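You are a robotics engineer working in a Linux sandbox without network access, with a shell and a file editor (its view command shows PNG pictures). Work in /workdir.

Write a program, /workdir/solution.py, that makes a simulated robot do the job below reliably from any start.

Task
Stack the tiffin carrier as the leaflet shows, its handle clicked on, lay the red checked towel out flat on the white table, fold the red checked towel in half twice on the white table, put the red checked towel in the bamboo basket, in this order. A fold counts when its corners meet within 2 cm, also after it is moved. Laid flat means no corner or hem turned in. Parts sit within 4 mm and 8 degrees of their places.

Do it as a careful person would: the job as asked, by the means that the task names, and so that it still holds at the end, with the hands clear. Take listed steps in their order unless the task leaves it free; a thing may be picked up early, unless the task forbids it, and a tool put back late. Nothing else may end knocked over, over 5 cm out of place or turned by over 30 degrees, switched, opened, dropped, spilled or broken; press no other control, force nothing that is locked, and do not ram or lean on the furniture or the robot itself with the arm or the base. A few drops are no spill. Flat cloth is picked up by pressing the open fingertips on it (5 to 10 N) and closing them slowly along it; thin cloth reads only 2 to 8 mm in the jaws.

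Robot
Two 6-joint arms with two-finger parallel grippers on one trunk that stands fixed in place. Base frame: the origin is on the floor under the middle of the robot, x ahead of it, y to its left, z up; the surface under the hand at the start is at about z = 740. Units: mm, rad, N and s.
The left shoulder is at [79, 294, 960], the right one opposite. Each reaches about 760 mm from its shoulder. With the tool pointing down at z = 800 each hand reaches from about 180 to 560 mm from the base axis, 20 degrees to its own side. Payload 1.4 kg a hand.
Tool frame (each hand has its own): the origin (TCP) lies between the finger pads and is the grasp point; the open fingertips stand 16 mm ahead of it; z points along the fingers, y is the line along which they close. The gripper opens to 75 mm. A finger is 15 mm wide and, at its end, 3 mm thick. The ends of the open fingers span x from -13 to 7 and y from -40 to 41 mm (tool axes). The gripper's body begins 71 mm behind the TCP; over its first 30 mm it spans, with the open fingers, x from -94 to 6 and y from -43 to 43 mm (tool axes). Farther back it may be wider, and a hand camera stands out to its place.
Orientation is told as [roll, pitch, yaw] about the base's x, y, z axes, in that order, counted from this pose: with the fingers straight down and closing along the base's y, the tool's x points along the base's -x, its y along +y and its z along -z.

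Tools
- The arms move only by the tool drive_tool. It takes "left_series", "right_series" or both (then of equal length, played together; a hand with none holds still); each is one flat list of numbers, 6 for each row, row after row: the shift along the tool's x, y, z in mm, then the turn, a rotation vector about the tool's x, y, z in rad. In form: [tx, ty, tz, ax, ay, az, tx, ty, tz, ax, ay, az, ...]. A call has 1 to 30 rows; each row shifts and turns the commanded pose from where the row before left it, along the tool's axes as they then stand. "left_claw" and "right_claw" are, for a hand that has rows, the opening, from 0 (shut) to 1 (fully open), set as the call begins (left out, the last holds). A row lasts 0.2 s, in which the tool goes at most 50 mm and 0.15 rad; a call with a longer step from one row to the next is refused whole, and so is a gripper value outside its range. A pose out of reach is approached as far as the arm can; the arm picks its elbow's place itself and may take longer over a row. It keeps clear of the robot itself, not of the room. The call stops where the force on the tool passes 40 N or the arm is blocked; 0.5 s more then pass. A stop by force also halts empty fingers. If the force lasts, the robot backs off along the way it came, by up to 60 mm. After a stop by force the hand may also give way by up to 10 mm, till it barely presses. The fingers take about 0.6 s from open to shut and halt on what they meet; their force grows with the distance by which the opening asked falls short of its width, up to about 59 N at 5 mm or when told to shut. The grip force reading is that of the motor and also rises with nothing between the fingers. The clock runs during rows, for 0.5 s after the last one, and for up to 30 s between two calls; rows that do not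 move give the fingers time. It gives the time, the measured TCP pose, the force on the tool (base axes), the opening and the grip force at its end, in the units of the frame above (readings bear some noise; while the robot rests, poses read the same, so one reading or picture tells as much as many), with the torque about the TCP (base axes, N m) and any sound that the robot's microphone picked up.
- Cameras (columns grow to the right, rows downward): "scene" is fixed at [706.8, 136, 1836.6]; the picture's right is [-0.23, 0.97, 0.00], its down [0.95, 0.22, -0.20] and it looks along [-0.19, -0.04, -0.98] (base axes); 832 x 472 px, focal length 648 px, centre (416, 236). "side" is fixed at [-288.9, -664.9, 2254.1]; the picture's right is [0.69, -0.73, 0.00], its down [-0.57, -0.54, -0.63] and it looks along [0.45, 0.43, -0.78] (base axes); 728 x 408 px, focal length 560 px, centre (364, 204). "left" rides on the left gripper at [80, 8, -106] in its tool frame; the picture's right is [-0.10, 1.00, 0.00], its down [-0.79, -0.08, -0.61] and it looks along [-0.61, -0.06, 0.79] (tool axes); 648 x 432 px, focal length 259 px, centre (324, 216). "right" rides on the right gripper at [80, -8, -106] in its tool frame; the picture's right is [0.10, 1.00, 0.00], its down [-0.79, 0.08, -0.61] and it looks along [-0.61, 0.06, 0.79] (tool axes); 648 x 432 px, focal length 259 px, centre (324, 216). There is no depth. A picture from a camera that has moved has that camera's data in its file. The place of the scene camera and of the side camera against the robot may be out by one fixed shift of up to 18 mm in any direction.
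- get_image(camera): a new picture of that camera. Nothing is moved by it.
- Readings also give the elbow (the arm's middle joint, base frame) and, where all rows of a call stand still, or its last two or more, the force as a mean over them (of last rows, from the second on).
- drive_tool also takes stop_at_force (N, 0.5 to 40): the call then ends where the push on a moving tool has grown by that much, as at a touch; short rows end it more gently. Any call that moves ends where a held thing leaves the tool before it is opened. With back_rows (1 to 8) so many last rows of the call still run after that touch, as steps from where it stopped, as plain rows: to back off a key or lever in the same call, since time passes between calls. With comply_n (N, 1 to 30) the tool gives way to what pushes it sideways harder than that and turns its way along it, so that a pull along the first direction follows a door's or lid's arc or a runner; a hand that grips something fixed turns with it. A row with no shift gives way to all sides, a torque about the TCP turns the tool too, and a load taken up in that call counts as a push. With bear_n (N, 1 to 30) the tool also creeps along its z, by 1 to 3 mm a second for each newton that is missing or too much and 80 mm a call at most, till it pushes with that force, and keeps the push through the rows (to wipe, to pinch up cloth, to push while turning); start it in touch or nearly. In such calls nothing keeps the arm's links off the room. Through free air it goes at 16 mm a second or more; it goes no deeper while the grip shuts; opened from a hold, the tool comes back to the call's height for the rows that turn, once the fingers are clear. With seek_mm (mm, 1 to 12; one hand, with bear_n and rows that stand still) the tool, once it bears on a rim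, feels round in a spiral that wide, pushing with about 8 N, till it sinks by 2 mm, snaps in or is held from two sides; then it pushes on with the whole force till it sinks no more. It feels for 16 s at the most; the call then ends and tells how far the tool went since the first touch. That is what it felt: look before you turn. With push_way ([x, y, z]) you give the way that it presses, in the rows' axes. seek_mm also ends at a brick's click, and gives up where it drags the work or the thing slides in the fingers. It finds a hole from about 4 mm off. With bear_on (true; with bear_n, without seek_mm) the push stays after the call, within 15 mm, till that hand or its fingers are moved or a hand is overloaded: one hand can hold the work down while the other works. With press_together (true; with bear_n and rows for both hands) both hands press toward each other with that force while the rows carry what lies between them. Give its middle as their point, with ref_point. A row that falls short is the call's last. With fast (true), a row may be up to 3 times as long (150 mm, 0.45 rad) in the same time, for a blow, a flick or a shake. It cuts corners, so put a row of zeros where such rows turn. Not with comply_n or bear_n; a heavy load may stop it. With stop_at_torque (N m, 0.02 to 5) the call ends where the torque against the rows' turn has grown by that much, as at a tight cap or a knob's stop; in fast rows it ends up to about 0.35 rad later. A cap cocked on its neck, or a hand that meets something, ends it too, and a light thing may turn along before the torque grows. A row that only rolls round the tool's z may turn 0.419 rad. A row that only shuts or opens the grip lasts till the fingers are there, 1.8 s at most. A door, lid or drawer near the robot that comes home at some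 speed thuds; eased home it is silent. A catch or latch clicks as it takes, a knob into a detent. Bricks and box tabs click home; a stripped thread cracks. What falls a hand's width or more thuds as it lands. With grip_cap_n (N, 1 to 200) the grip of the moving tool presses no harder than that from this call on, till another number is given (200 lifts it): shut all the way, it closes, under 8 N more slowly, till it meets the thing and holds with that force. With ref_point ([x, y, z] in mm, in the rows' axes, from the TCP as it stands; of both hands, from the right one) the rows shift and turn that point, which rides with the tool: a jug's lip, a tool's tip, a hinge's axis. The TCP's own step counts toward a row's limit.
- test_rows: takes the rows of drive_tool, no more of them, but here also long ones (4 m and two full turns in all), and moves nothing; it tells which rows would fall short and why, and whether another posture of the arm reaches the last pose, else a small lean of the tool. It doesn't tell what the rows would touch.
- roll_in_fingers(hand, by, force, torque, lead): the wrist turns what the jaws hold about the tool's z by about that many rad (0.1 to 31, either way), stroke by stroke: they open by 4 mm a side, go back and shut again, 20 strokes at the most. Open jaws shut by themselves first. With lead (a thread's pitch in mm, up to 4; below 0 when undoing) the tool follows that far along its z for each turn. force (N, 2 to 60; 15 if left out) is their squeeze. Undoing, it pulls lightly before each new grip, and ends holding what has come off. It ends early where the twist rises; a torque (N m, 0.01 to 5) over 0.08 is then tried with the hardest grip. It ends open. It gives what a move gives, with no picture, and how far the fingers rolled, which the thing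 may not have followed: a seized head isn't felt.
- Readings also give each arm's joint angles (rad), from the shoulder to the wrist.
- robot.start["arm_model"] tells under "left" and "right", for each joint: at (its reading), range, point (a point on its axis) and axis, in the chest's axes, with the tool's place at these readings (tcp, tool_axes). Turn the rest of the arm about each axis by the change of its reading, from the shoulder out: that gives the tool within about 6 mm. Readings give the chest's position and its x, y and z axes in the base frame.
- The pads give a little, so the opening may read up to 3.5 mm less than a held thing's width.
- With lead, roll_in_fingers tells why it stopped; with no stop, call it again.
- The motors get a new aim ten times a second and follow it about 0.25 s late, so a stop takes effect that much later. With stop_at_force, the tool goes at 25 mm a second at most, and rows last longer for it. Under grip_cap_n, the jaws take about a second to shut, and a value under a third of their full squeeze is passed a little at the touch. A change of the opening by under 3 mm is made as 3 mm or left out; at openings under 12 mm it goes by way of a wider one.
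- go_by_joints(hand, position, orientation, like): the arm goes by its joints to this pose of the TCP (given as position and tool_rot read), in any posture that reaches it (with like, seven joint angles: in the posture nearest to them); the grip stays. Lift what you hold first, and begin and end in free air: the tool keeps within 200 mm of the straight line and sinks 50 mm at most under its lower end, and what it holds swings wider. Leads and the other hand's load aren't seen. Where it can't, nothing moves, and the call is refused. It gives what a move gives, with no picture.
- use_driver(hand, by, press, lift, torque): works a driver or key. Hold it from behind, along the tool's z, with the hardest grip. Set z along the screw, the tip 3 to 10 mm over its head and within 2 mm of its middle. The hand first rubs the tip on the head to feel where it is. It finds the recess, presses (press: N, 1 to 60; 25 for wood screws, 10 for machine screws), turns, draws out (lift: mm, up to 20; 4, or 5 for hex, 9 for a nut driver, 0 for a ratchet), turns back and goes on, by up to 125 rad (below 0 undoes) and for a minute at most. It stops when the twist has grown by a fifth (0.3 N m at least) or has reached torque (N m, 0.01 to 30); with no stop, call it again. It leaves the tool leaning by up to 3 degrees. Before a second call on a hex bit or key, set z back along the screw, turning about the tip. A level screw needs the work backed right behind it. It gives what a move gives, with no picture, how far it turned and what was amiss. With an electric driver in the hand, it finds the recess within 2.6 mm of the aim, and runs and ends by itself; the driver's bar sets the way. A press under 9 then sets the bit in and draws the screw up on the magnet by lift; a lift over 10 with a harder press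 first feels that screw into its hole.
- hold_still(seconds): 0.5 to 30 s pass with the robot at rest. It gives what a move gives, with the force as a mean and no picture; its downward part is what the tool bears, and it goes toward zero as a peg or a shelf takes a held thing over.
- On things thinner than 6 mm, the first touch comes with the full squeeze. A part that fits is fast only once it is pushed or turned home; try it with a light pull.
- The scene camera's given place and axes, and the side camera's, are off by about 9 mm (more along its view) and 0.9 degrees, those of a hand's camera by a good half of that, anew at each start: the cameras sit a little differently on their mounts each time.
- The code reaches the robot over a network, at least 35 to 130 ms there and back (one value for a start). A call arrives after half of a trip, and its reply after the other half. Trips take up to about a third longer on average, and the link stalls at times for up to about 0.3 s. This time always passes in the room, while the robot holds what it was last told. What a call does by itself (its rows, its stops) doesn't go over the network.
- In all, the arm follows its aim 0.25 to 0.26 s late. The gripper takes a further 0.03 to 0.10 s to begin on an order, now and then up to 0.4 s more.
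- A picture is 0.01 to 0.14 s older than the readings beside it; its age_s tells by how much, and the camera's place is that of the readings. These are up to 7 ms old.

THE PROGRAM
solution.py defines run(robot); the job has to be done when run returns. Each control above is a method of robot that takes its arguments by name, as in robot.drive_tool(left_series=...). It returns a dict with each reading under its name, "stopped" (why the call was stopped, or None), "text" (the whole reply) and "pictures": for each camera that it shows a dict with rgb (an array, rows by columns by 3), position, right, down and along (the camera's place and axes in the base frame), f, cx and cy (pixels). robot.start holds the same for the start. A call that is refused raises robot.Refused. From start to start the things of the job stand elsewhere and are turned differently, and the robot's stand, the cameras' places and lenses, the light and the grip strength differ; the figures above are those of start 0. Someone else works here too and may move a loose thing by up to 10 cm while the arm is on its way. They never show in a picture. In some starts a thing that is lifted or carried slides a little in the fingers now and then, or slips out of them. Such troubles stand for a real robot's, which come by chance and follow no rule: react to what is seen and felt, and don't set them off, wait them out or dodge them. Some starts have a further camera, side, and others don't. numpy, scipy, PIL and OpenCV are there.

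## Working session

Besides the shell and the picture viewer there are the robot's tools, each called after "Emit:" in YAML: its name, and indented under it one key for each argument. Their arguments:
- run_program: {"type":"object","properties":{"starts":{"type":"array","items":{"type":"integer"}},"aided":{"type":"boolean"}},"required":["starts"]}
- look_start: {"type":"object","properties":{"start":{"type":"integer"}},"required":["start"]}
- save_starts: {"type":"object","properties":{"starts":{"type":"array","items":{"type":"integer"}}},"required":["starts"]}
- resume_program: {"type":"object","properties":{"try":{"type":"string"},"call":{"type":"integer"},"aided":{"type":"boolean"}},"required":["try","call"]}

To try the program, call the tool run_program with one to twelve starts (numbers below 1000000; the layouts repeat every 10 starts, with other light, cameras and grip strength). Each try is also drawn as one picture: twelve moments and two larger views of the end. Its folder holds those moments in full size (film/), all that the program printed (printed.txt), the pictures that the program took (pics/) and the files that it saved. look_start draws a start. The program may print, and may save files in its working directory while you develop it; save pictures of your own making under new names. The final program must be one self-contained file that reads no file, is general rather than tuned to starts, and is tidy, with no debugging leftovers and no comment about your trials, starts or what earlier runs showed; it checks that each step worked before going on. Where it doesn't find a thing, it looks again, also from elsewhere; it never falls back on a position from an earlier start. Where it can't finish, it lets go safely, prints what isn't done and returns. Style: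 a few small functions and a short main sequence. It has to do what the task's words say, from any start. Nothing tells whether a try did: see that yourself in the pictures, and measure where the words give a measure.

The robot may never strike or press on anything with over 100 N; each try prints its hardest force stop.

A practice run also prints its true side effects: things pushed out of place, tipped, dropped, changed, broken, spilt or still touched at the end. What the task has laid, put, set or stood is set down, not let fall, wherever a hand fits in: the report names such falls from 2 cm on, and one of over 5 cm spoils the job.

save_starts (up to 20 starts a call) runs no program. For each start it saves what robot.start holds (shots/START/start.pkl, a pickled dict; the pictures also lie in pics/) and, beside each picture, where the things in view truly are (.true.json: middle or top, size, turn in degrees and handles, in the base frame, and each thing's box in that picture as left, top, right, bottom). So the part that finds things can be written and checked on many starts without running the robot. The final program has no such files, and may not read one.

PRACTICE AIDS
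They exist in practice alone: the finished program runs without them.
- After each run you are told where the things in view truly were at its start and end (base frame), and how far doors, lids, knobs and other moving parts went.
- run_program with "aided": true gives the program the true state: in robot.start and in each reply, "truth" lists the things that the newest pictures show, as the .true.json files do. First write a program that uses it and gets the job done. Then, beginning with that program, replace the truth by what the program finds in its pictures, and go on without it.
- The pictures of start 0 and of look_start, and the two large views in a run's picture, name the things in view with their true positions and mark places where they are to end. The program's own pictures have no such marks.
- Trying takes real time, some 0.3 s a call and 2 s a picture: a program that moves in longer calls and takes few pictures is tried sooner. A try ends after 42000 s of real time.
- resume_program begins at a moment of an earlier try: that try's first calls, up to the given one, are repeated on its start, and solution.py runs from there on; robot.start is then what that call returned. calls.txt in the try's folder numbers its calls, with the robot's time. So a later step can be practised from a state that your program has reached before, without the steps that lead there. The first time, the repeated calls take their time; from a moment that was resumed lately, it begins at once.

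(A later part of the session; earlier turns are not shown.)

View /workdir/my/a.png

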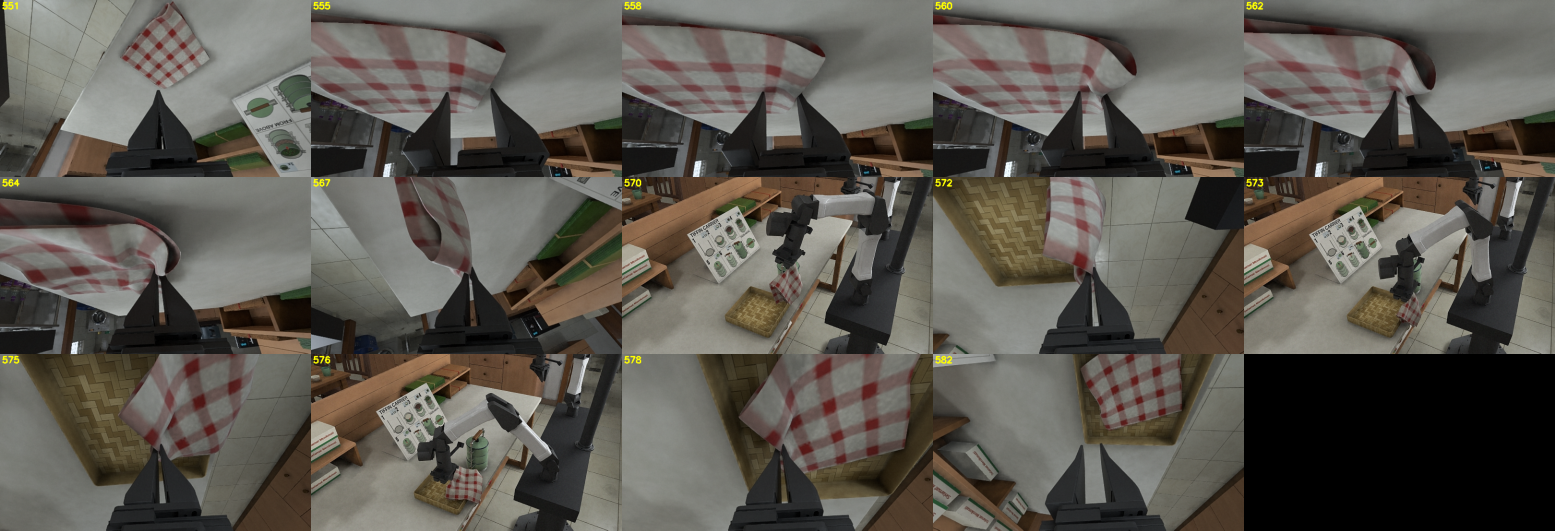

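```bash
cd /workdir; ls; ls dev runs | head -120; wc -l src/*.py
```

```text
dev
my
pics
runs
shots
solution.py
src
start0
dev:
base0.py
base1.py
build.sh
cal1.py
cal2.py
cal3.py
cal4.py
debug.py
e1.py
e2.py
e3.py
ed.py
lg.sh
lib.py
lk.sh
mont.py
resume.py
sh2.py
show.py
t1.py
t10.py
t11.py
t12.py
t13.py
t14.py
t15.py
t16.py
t17.py
t18.py
t19.py
t2.py
t20.py
t21.py
t22.py
t23.py
t3.py
t30.py
t31.py
t32.py
t33.py
t34.py
t4.py
t5.py
t6.py
t7.py
t8.py
t9.py
tips.py
tl.sh
top.py
tops.py
vw.py
x1.py
x10.py
x11.py
x12.py
x13.py
x14.py
x15.py
x16.py
x17.py
x18.py
x2.py
x3.py
x4.py
x5.py
x6.py
x7.py
x8.py
x9.py

runs:
002_start0
003_start0
003_start4
003_start5
004_start2
005_start0
005_start4
006_start0
006_start4
007_start0
007_start4
008_start1
008_start2
008_start3
008_start5
008_start6
008_start7
008_start8
008_start9
009_start5
009_start7
009_start9
010_start10
010_start11
010_start12
010_start13
010_start14
010_start17
011_start13
011_start16
011_start20
011_start21
011_start22
011_start24
011_start25
011_start27
011_start28
011_start29
012_start20
013_start21
014_start29
015_start29
016_start29
017_start29
018_start29
019_start0
019_start1
   89 src/10_geometry.py
  107 src/20_model.py
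  242 src/30_view.py
  183 src/40_arm.py
  301 src/50_parts.py
  368 src/60_tiffin.py
  200 src/70_cloth.py
  165 src/80_towel.py
   40 src/90_main.py
 1695 total
```

```bash
cd /workdir; cat src/10_geometry.py src/20_model.py src/30_view.py
```

```text
"""Stack the tiffin carrier, then spread the towel, fold it twice and put it in the basket.

Lengths are in mm, angles in rad. A pose is a 4 x 4 matrix in the base frame.
"""
import collections
import itertools

import cv2
import numpy as np
from scipy.ndimage import gaussian_filter1d, map_coordinates, maximum_filter1d
from scipy.optimize import least_squares, minimize
from scipy.spatial.distance import cdist
from scipy.spatial.transform import Rotation

TABLE = 740.0
UP = np.array([0.0, 0.0, 1.0])
DOWN = np.diag([-1.0, 1.0, -1.0, 1.0])      # the tool pointing down and closing along y
inv, norm = np.linalg.inv, np.linalg.norm


class Trouble(Exception):
    """A step did not work."""


# ---------------------------------------------------------------- geometry

def shift(*offset):
    pose = np.eye(4)
    pose[:3, 3] = np.hstack(offset)
    return pose


def turn(axis, angle):
    i, j = {"x": (1, 2), "y": (2, 0), "z": (0, 1)}[axis]
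    pose = np.eye(4)
    pose[i, i] = pose[j, j] = np.cos(angle)
    pose[j, i], pose[i, j] = np.sin(angle), -np.sin(angle)
    return pose


def step_pose(step):
    """The pose that a shift and a rotation vector lead to."""
    pose = shift(step[:3])
    pose[:3, :3] = cv2.Rodrigues(np.array(step[3:], float))[0]
    return pose


def step_between(start, end):
    change = inv(start) @ end
    return np.r_[change[:3, 3], Rotation.from_matrix(change[:3, :3]).as_rotvec()]


def apply(pose, points):
    return np.asarray(points, float) @ pose[:3, :3].T + pose[:3, 3]


def standing(xy, yaw=0.0, z=TABLE):
    return shift(xy[:2], z) @ turn("z", yaw)


def raised(pose, height):
    return shift(0, 0, height) @ pose


def bearing(vector):
    return np.arctan2(vector[1], vector[0])


def wrapped(angle, period=2 * np.pi):
    return (angle + period / 2) % period - period / 2


def unit(vectors):
    return vectors / (norm(vectors, axis=-1, keepdims=True) + 1e-9)


def circle(count):
    angles = np.arange(count) * 2 * np.pi / count
    return np.c_[np.cos(angles), np.sin(angles), np.zeros(count)]


def grid(xs, ys, z):
    return np.stack(np.meshgrid(xs, ys, [z], indexing="ij"), -1)[:, :, 0]


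def disk(size):
    return cv2.getStructuringElement(cv2.MORPH_ELLIPSE, (size, size))


# ---------------------------------------------------------------- the arms' build

UPPER_ARM, FOREARM, FOREARM_BEND = 264.0, 252.24, 0.2402
JOINT_LOW = np.array([-2.58, -1.53, 0.40, -1.535, -1.535, -2.059])
JOINT_HIGH = np.array([2.58, 2.059, 3.054, 1.535, 1.535, 2.059])
TIP = np.array([5.0, 0.0, 16.0])            # the fingertips, in the tool frame

# What separates the true pose from the reading: six joint offsets, the sag of joints 2 to 5 (rad per
# N m), and the misplacements of camera and shoulder. Typical values, and how far they may be off.
FAULTS = np.r_[np.zeros(6), 0.0007, 0.0007, 0.008, 0.005, np.zeros(6), 0, 0, 0, 0, -0.019, 0]
FAULT_SPREAD = np.r_[0.008, 0.008, 0.008, 0.04, 0.04, 0.04, 0.0002, 0.0002, 0.002, 0.002,
                     4, 3.5, 8, 0.008, 0.008, 0.008, 10, 4, 7, 0.005, 0.005, 0.003]
PLAY = np.array([0.0014, 0.0002, 0, 0, 0.0004, 0.0005])
STIFFNESS = np.array([80, 80, 80, 10, 10, 10])      # N m per rad


class Linkage:
    """The kinematics of one arm, with its faults as far as they are known."""

    def __init__(self, name):
        self.name = name
        self.side = 1 if name == "left" else -1
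        self.base = np.array([60.0, 300.0 * self.side, 960.0])
        self.mount = shift(79.7, 7.4 * self.side, -106.2) @ turn("z", np.pi / 2 + 0.098 * self.side) @ turn("x", -0.6585)
        self.faults = FAULTS.copy()
        self.held, self.hold = None, np.eye(4)      # the part in the hand, and the tool's pose in its axes

    def links(self, q):
        """The frames after each joint, and last the tool's."""
        first = shift(self.base) @ turn("z", q[0])
        second = first @ shift(20, 0, 0) @ turn("y", q[1])
        third = second @ shift(0, 0, UPPER_ARM) @ turn("y", q[2] - FOREARM_BEND)
        fourth = third @ shift(0, 0, FOREARM) @ turn("y", q[3] + FOREARM_BEND - np.pi)
        fifth = fourth @ shift(0, 0, -74) @ turn("x", q[4])
        sixth = fifth @ turn("z", q[5])
        return np.array([first, second, third, fourth, fifth, sixth, sixth @ DOWN @ shift(44, 0, 166.3)])

    def joints(self, pose):
        """The joint angles for a tool pose; an elbow angle below its range means out of reach."""
        wrist = apply(pose, [-44, 0, -166.3]) - self.base
        swing = bearing(wrist)
        m = turn("z", -swing) @ pose @ DOWN
        pitch, roll, spin = np.arctan2(m[0, 2], m[2, 2]), -np.arcsin(np.clip(m[1, 2], -1, 1)), np.arctan2(m[1, 0], m[1, 1])
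        out, up = norm(wrist[:2]) + 74 * np.sin(pitch) - 20, wrist[2] + 74 * np.cos(pitch)
        bend = np.arccos(np.clip((out ** 2 + up ** 2 - UPPER_ARM ** 2 - FOREARM ** 2) / (2 * UPPER_ARM * FOREARM), -1, 1))
        shoulder = np.arctan2(out, up) - np.arctan2(FOREARM * np.sin(bend), UPPER_ARM + FOREARM * np.cos(bend))
        elbow = bend + FOREARM_BEND
        return np.array([swing, shoulder, elbow, np.pi + pitch - shoulder - elbow, roll, spin])

    def weight_torques(self, q):
        frames = self.links(q)
        at = frames[:, :3, 3]
        centres = np.array([*(at[1:4] + at[2:5]) / 2, at[4] - 60 * frames[4, :3, 2], (frames[6] @ inv(self.hold))[:3, 3]])
        weights = np.outer([12.8, 10.8, 7.8, 7.8, self.held.weight if self.held else 0], -UP)
        axes = [frames[0, :3, 1]] * 3 + [frames[3, :3, 0]]
        return np.array([np.cross(centres[j:] - at[j + 1], weights[j:]).sum(0) @ axes[j] for j in range(4)]) / 1000

    def winding(self, q, force):
        """The step of the command by which the fingertips push straight down with this force, and do not slide."""
        frames = self.links(q)
        levers = np.cross(frames[range(6), :3, [2, 1, 1, 1, 0, 2]], apply(frames[6], TIP) - frames[:6, :3, 3])[:, 2] / 1000
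        return step_between(frames[6], self.links(q - force * levers / STIFFNESS)[6])

    @staticmethod
    def joint_errors(torques, faults):
        loaded_play = np.array([0, 0, 0.002, 0.003]) * np.tanh(torques / 0.05)
        return faults[:6] + np.r_[0, faults[6:10] * torques + loaded_play, 0]

    def shoulder_error(self, faults):
        return shift(self.base) @ step_pose(faults[16:]) @ shift(-self.base)

    def true_pose(self, q, torques, faults):
        return self.shoulder_error(faults) @ self.links(q + self.joint_errors(torques, faults))[-1]

    def motor_angles(self, pose):
        """What the motors must read for the tool to be truly at this pose."""
        q = self.joints(inv(self.shoulder_error(self.faults)) @ pose)
        return q - self.joint_errors(self.weight_torques(q), self.faults)

    def leeway(self, pose):
        """How far the joints stay from their ends at this pose; below 0 it is out of reach."""
        q = self.joints(inv(self.shoulder_error(self.faults)) @ pose) - self.faults[:6]
        return min((q - JOINT_LOW).min(), (JOINT_HIGH - q).min())

    def comfortable(self, pose):
        return self.leeway(pose) > 0.1 and self.joints(pose)[2] > 0.72

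    def leaning(self, point, lean=0.0, spin=0.0, roll=0.0):
        """The tool at a point, its fingers leaning away from the shoulder."""
        away = bearing(np.asarray(point) - self.base)
        return shift(point) @ turn("z", away) @ turn("y", -lean) @ turn("x", roll) @ turn("z", spin) @ DOWN

    def easy(self, point, spin=0.0, roll=0.0, least=0.0):
        """The most upright pose at a point that the arm reaches in comfort."""
        for lean in np.arange(least, 1.5, 0.05):
            pose = self.leaning(point, lean, spin, roll)
            if self.comfortable(pose):
                return pose
        raise Trouble(f"a place is out of the {self.name} hand's reach")

    def eased(self, pose):
        """A pose, tipped away from the shoulder by the little that may be needed to reach it."""
        pivot = shift(pose[:3, 3]) @ turn("z", bearing(pose[:3, 3] - self.base))
        tipped = (pivot @ turn("y", -lean) @ inv(pivot) @ pose for lean in np.arange(0, 0.25, 0.04))
        return next((option for option in tipped if self.leeway(option) > 0.08), pose)


# ---------------------------------------------------------------- pictures

class View:
    """A picture from a hand's camera, placed by the arm's present calibration."""

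    def __init__(self, arm, picture, opening, play):
        self.arm, self.opening, self.tiers = arm, opening, {}
        self.focal, self.middle = picture["f"], np.array([picture["cx"], picture["cy"]]) - 0.5
        read = shift(picture["position"])
        read[:3, :3] = np.c_[picture["right"], picture["down"], picture["along"]]
        self.angles = arm.joints(read @ inv(arm.mount)) + play
        self.torques = arm.weight_torques(self.angles + arm.faults[:6])
        self.place(arm.faults)
        self.rgb = np.asarray(picture["rgb"], np.float32)
        self.clear = self.beside_gripper()
        self.rgb = self.rgb / self.table_colour()
        self.shade = np.log(self.rgb[..., :2].mean(2) + 0.06)
        soft = cv2.GaussianBlur(self.shade, (0, 0), 0.7)
        self.slope = np.dstack([cv2.Sobel(soft, -1, 1, 0), cv2.Sobel(soft, -1, 0, 1)]) / 8 * self.clear[..., None]

    def place(self, faults):
        self.tool = self.arm.true_pose(self.angles, self.torques, faults)
        self.camera = self.tool @ self.arm.mount @ step_pose(faults[10:16])
        self.eye = self.camera[:3, 3]

    def pixels(self, points):
        local = (points - self.eye) @ self.camera[:3, :3]
        return self.middle + self.focal * local[..., :2] / np.maximum(local[..., 2:], 1.0)

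    def rays(self, pixels):
        slopes = (np.asarray(pixels, float) - self.middle) / self.focal
        return slopes @ self.camera[:3, :2].T + self.camera[:3, 2]

    def on_level(self, pixels, z):
        rays = self.rays(pixels)
        return self.eye + rays * (z - self.eye[2]) / np.minimum(rays[..., 2:], -1e-3)

    def sample(self, layer, points):
        """A layer of the picture at points in space; 0 where they are out of view."""
        where = np.clip(self.pixels(points), -9, 9999).astype(np.float32)
        count = where.size // 2
        values = cv2.remap(layer, np.resize(where, (count // 256 + 1, 256, 2)), None, cv2.INTER_LINEAR)
        return values.reshape(-1, *layer.shape[2:])[:count].reshape(where.shape[:-1] + layer.shape[2:])

    def sees(self, points):
        return self.sample(self.clear, points) > 0.99

    def beside_gripper(self):
        """1 where the gripper does not cover the picture."""
        finger = np.array([[7, 0, 16], [7, 2, 16], [-13, 0, 2], [-13, 3, 2], [8, 16, -38],
                           [10, 0, -62], [10, 23, -62], [-60, 0, -72], [-60, 23, -72]])
        finger = finger + [0, self.opening / 2, 0]
        rack = list(itertools.product((8, -90), (-23, 23), (-59, -150)))
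        rail = list(itertools.product((0, -90), (-48, 48), (-66, -150)))
        covered = np.zeros(self.rgb.shape[:2], np.uint8)
        for part in (finger, finger * [1, -1, 1], rack, rail):
            cv2.fillConvexPoly(covered, cv2.convexHull(self.pixels(apply(self.tool, part)).astype(np.int32)), 1)
        return 1 - cv2.dilate(covered, disk(9)).astype(np.float32)

    def blank(self, points):
        """Disregard the part of the picture that a held thing with these outer points covers."""
        cv2.fillConvexPoly(self.clear, cv2.convexHull(self.pixels(points).astype(np.int32)), 0)
        self.slope *= self.clear[..., None]

    def table_colour(self):
        points = grid(np.arange(340, 720, 6), np.arange(-600, 700, 6), TABLE)
        colours = self.sample(self.rgb, points)[self.sees(points)]
        if len(colours) < 200:
            colours = self.rgb[self.clear > 0][::20]
        colours = colours[colours.sum(1) >= np.percentile(colours.sum(1), 30)] + 1
        tints = np.log(colours[:, [0, 2]] / colours[:, [1]])
        tint = np.median(tints, 0)
        for width in (0.1, 0.05, 0.03):
            weights = np.exp(-((tints - tint) ** 2).sum(1) / (2 * width ** 2)) + 1e-9
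            tint = weights @ tints / weights.sum()
        return (weights @ colours / weights.sum()).astype(np.float32)

    def blobs(self, weights):
        """The outlines, where the gripper does not hide them, of the patches whose weighted colour exceeds 1."""
        mask = (cv2.GaussianBlur(self.rgb @ np.float32(weights), (0, 0), 0.7) > 1) & (self.clear > 0)
        free = cv2.erode(self.clear, disk(5), borderValue=0) > 0
        contours = cv2.findContours(mask.astype(np.uint8), cv2.RETR_EXTERNAL, cv2.CHAIN_APPROX_NONE)[0]
        outlines = [c[:, 0][free[c[:, 0, 1], c[:, 0, 0]]] for c in contours if len(c) > 30]
        return [outline.astype(float) for outline in outlines if len(outline) > 30]

    def edge_strength(self, points, tangents):
        """From 0 to 1, how clearly an edge runs along each tangent."""
        along = unit(self.pixels(points + tangents) - self.pixels(points))
        slope = self.sample(self.slope, points)
        across = abs(slope[..., 0] * along[..., 1] - slope[..., 1] * along[..., 0])
        excess = np.maximum(across - 1.5 * abs((slope * along).sum(-1)), 0)
        return excess / (excess + 0.04)


def fingertip_pixels(views):
    """Where the open fingertips stand in the picture: the peaks of what is dark in every view."""
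    view = views[0]
    shade = np.percentile([v.rgb.mean(2) for v in views], 70, axis=0)
    found = []
    for side in (-1, 1):
        tip = np.array([5.2, side * (view.opening / 2 + 2), 16])
        column, row = view.pixels(apply(view.tool, tip)).astype(int) - 30
        patch = shade[row:row + 90, column:column + 61]
        dark = patch < (np.percentile(patch, 8) + np.median(patch[:30])) / 2
        _, labels, stats, _ = cv2.connectedComponentsWithStats(dark.astype(np.uint8))
        rows, columns = np.nonzero(labels == 1 + stats[1:, cv2.CC_STAT_AREA].argmax())
        if rows.min() > 0:
            found.append((tip, np.array([column + columns[rows < rows.min() + 3].mean(), row + rows.min() - 0.5])))
    return found


# ---------------------------------------------------------------- tier rims, and calibration by them

RIM_RADIUS, RIM_BEAD, RIM_HEIGHT = 53.0, 1.15, 49.5
TIERS = ("rice tier", "rendang tier", "green bean tier")


def rim_edge(view, rim, radii, count):
    """For each spoke and radius, how much a dark blue bead seems to end there."""
    spokes = circle(count)[:, None]
    inner, outer = (rim[..., None, None, :3, 3] + ((radii + d)[:, None] * spokes) @ rim[..., None, :3, :3].swapaxes(-1, -2)
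                    for d in (-2.0, 2.0))
    colour = view.sample(view.rgb, inner)
    blue = (colour[..., 2] - colour[..., :2].max(-1)) / (colour.mean(-1) + 0.1)
    rise = view.sample(view.shade, outer) - view.sample(view.shade, inner)
    return np.clip(rise / 0.5, 0, 1) * np.clip(0.4 + 6 * blue, 0, 1) * view.sees(inner) * view.sees(outer)


def trace_rim(view, rim, slack=6.0):
    """Pixels on the outer edge of a rim that lies near the given pose."""
    radii, spokes = np.arange(40, 70, 0.25), circle(90)
    edge = cv2.GaussianBlur(rim_edge(view, rim, radii, 90).astype(np.float32), (9, 1), 0)
    x, y = spokes[:, :2].T
    waves = np.c_[np.ones(90), x, y, x * x - y * y, 2 * x * y]
    fit = np.full(90, RIM_RADIUS + RIM_BEAD)
    for width in (slack, 3.0, 2.0):
        best = (edge * np.exp(-0.5 * ((radii - fit[:, None]) / width) ** 2)).argmax(1)
        good = edge[np.arange(90), best] > 0.25
        if good.sum() < 20:
            return np.zeros((0, 2))
        fit = waves @ least_squares(lambda w: np.r_[(waves @ w - radii[best])[good], w[3:] / 2],
                                    [fit.mean(), 0, 0, 0, 0], loss="cauchy").x
    light = np.exp(view.sample(view.shade, apply(rim, spokes[:, None] * radii[:, None])))
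    slope = np.maximum(np.gradient(light, axis=1), 0) ** 2 * (abs(radii - fit[:, None]) < 2.5) + 1e-12
    exact = slope @ radii / slope.sum(1)
    good &= abs(radii[best] - fit) < 1.5
    return view.pixels(apply(rim, spokes * exact[:, None]))[good]


def rim_misfit(view, pixels, centre, normal=UP):
    """By how many pixels the sight lines miss grazing the bead of a rim."""
    rays = unit(view.rays(pixels))
    distance = (centre - view.eye) @ normal / (rays @ normal)
    spokes = unit(view.eye + distance[:, None] * rays - centre)
    outward = unit(np.cross(rays, np.cross(normal, spokes)))
    return (((view.eye - centre - RIM_RADIUS * spokes) * outward).sum(1) - RIM_BEAD) * view.focal / distance


def rim_centre(view, pixels, z):
    """The centre of the level rim through these pixels."""
    points = view.on_level(pixels, z)
    centre = np.r_[np.linalg.lstsq(np.c_[2 * points[:, :2], np.ones(len(points))], (points[:, :2] ** 2).sum(1), rcond=None)[0][:2], z]
    misfit = rim_misfit(view, pixels, centre)
    change = np.array([rim_misfit(view, pixels, centre + d) - misfit for d in np.eye(3)[:2]]).T
    return centre - np.r_[np.linalg.lstsq(change, misfit, rcond=None)[0], 0]


def filling(view, centre):
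    """Which tier has its rim here, by the colour of the food; None if it is no tier."""
    points = centre + (circle(24)[:, None] * np.arange(6, 34, 3)[:, None]).reshape(-1, 3) - 10 * UP
    colours = view.sample(view.rgb, points)[view.sees(points)]
    if len(colours) < 60:
        return None
    red, green, blue = np.median(colours, 0)
    if red > 1.25 * green and red < 0.85:
        return "rendang tier"
    if green > 1.6 * blue and green > 1.05 * red:
        return "green bean tier"
    if green > 0.55 and max(red, green, blue) < 1.12 * min(red, green, blue):
        return "rice tier"
    return None


def find_tiers(view):
    """The tiers that stand on the table in this view, each with the pixels of its rim."""
    points = grid(np.arange(200, 760, 2.0), np.arange(-320, 560, 2.0), TABLE + RIM_HEIGHT)
    colour, shade = view.sample(view.rgb, points), view.sample(view.shade, points)
    seen = cv2.erode(view.sees(points).astype(np.uint8), disk(5))
    blue = (colour[..., 2] - colour[..., :2].max(-1)) / (colour.mean(-1) + 0.1)
    bead = np.clip((cv2.dilate(shade, disk(5)) - shade) / 0.5, 0, 1) * np.clip(8 * blue, 0, 1) * seen
    bead = cv2.dilate(bead.astype(np.float32), disk(3))
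    reach = 2 * np.hypot(*np.mgrid[-30:31, -30:31])
    rings = [(abs(reach - radius) < 1).astype(np.float32) for radius in range(47, 58, 2)]
    votes = np.max([cv2.filter2D(bead, -1, ring / ring.sum()) for ring in rings], 0)
    found = {}
    for _ in range(5):
        _, best, _, (column, row) = cv2.minMaxLoc(votes)
        cv2.circle(votes, (column, row), 35, 0, -1)
        name = filling(view, points[row, column])
        if best > 0.25 and name and name not in found:
            pixels = trace_rim(view, shift(points[row, column]))
            if len(pixels) >= 40:
                found[name] = pixels
    return found


def calibrate(arms, sightings, fingertips):
    """Fit the arms' faults so that each rim has its true size and one place in all pictures.

    A sighting is a view with, for each rim in it, a name, its height and its pixels.
    """
    def misfits(values):
        faults = dict(zip(arms, FAULTS + FAULT_SPREAD * values.reshape(len(arms), -1)))
        result, centres = [values], {}
        for view, rims in sightings:
            view.place(faults.get(view.arm, view.arm.faults))
            for name, height, pixels in rims:
                centre = rim_centre(view, pixels, height)
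                result.append(softened(rim_misfit(view, pixels, centre)[:, None], 0.6) * 0.7)
                centres.setdefault(name, []).append(centre[:2])
        for places in centres.values():
            gaps = np.array([a - b for a, b in itertools.combinations(places, 2)]).reshape(-1, 2)
            result.append(softened(gaps, tolerance) * 2 / np.sqrt(len(places)))
        for view, tips in fingertips:
            view.place(faults.get(view.arm, view.arm.faults))
            result += [softened(np.array([view.pixels(apply(view.tool, tip)) - pixel]), 3.0) for tip, pixel in tips]
        return np.concatenate(result)

    values = np.concatenate([(arm.faults - FAULTS) / FAULT_SPREAD for arm in arms])
    for tolerance in (2.0,) if values.any() else (20.0, 2.0):
        values = least_squares(misfits, values, ftol=1e-3, max_nfev=12).x
    for arm, scaled in zip(arms, values.reshape(len(arms), -1)):
        arm.faults = FAULTS + FAULT_SPREAD * scaled
    misfits(values)


def softened(vectors, scale):
    """Residuals shortened so that outliers count for little."""
    size = norm(vectors, axis=1, keepdims=True) / scale + 1e-6
    return (vectors * np.sqrt(np.log1p(size ** 2)) / size).ravel()
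```

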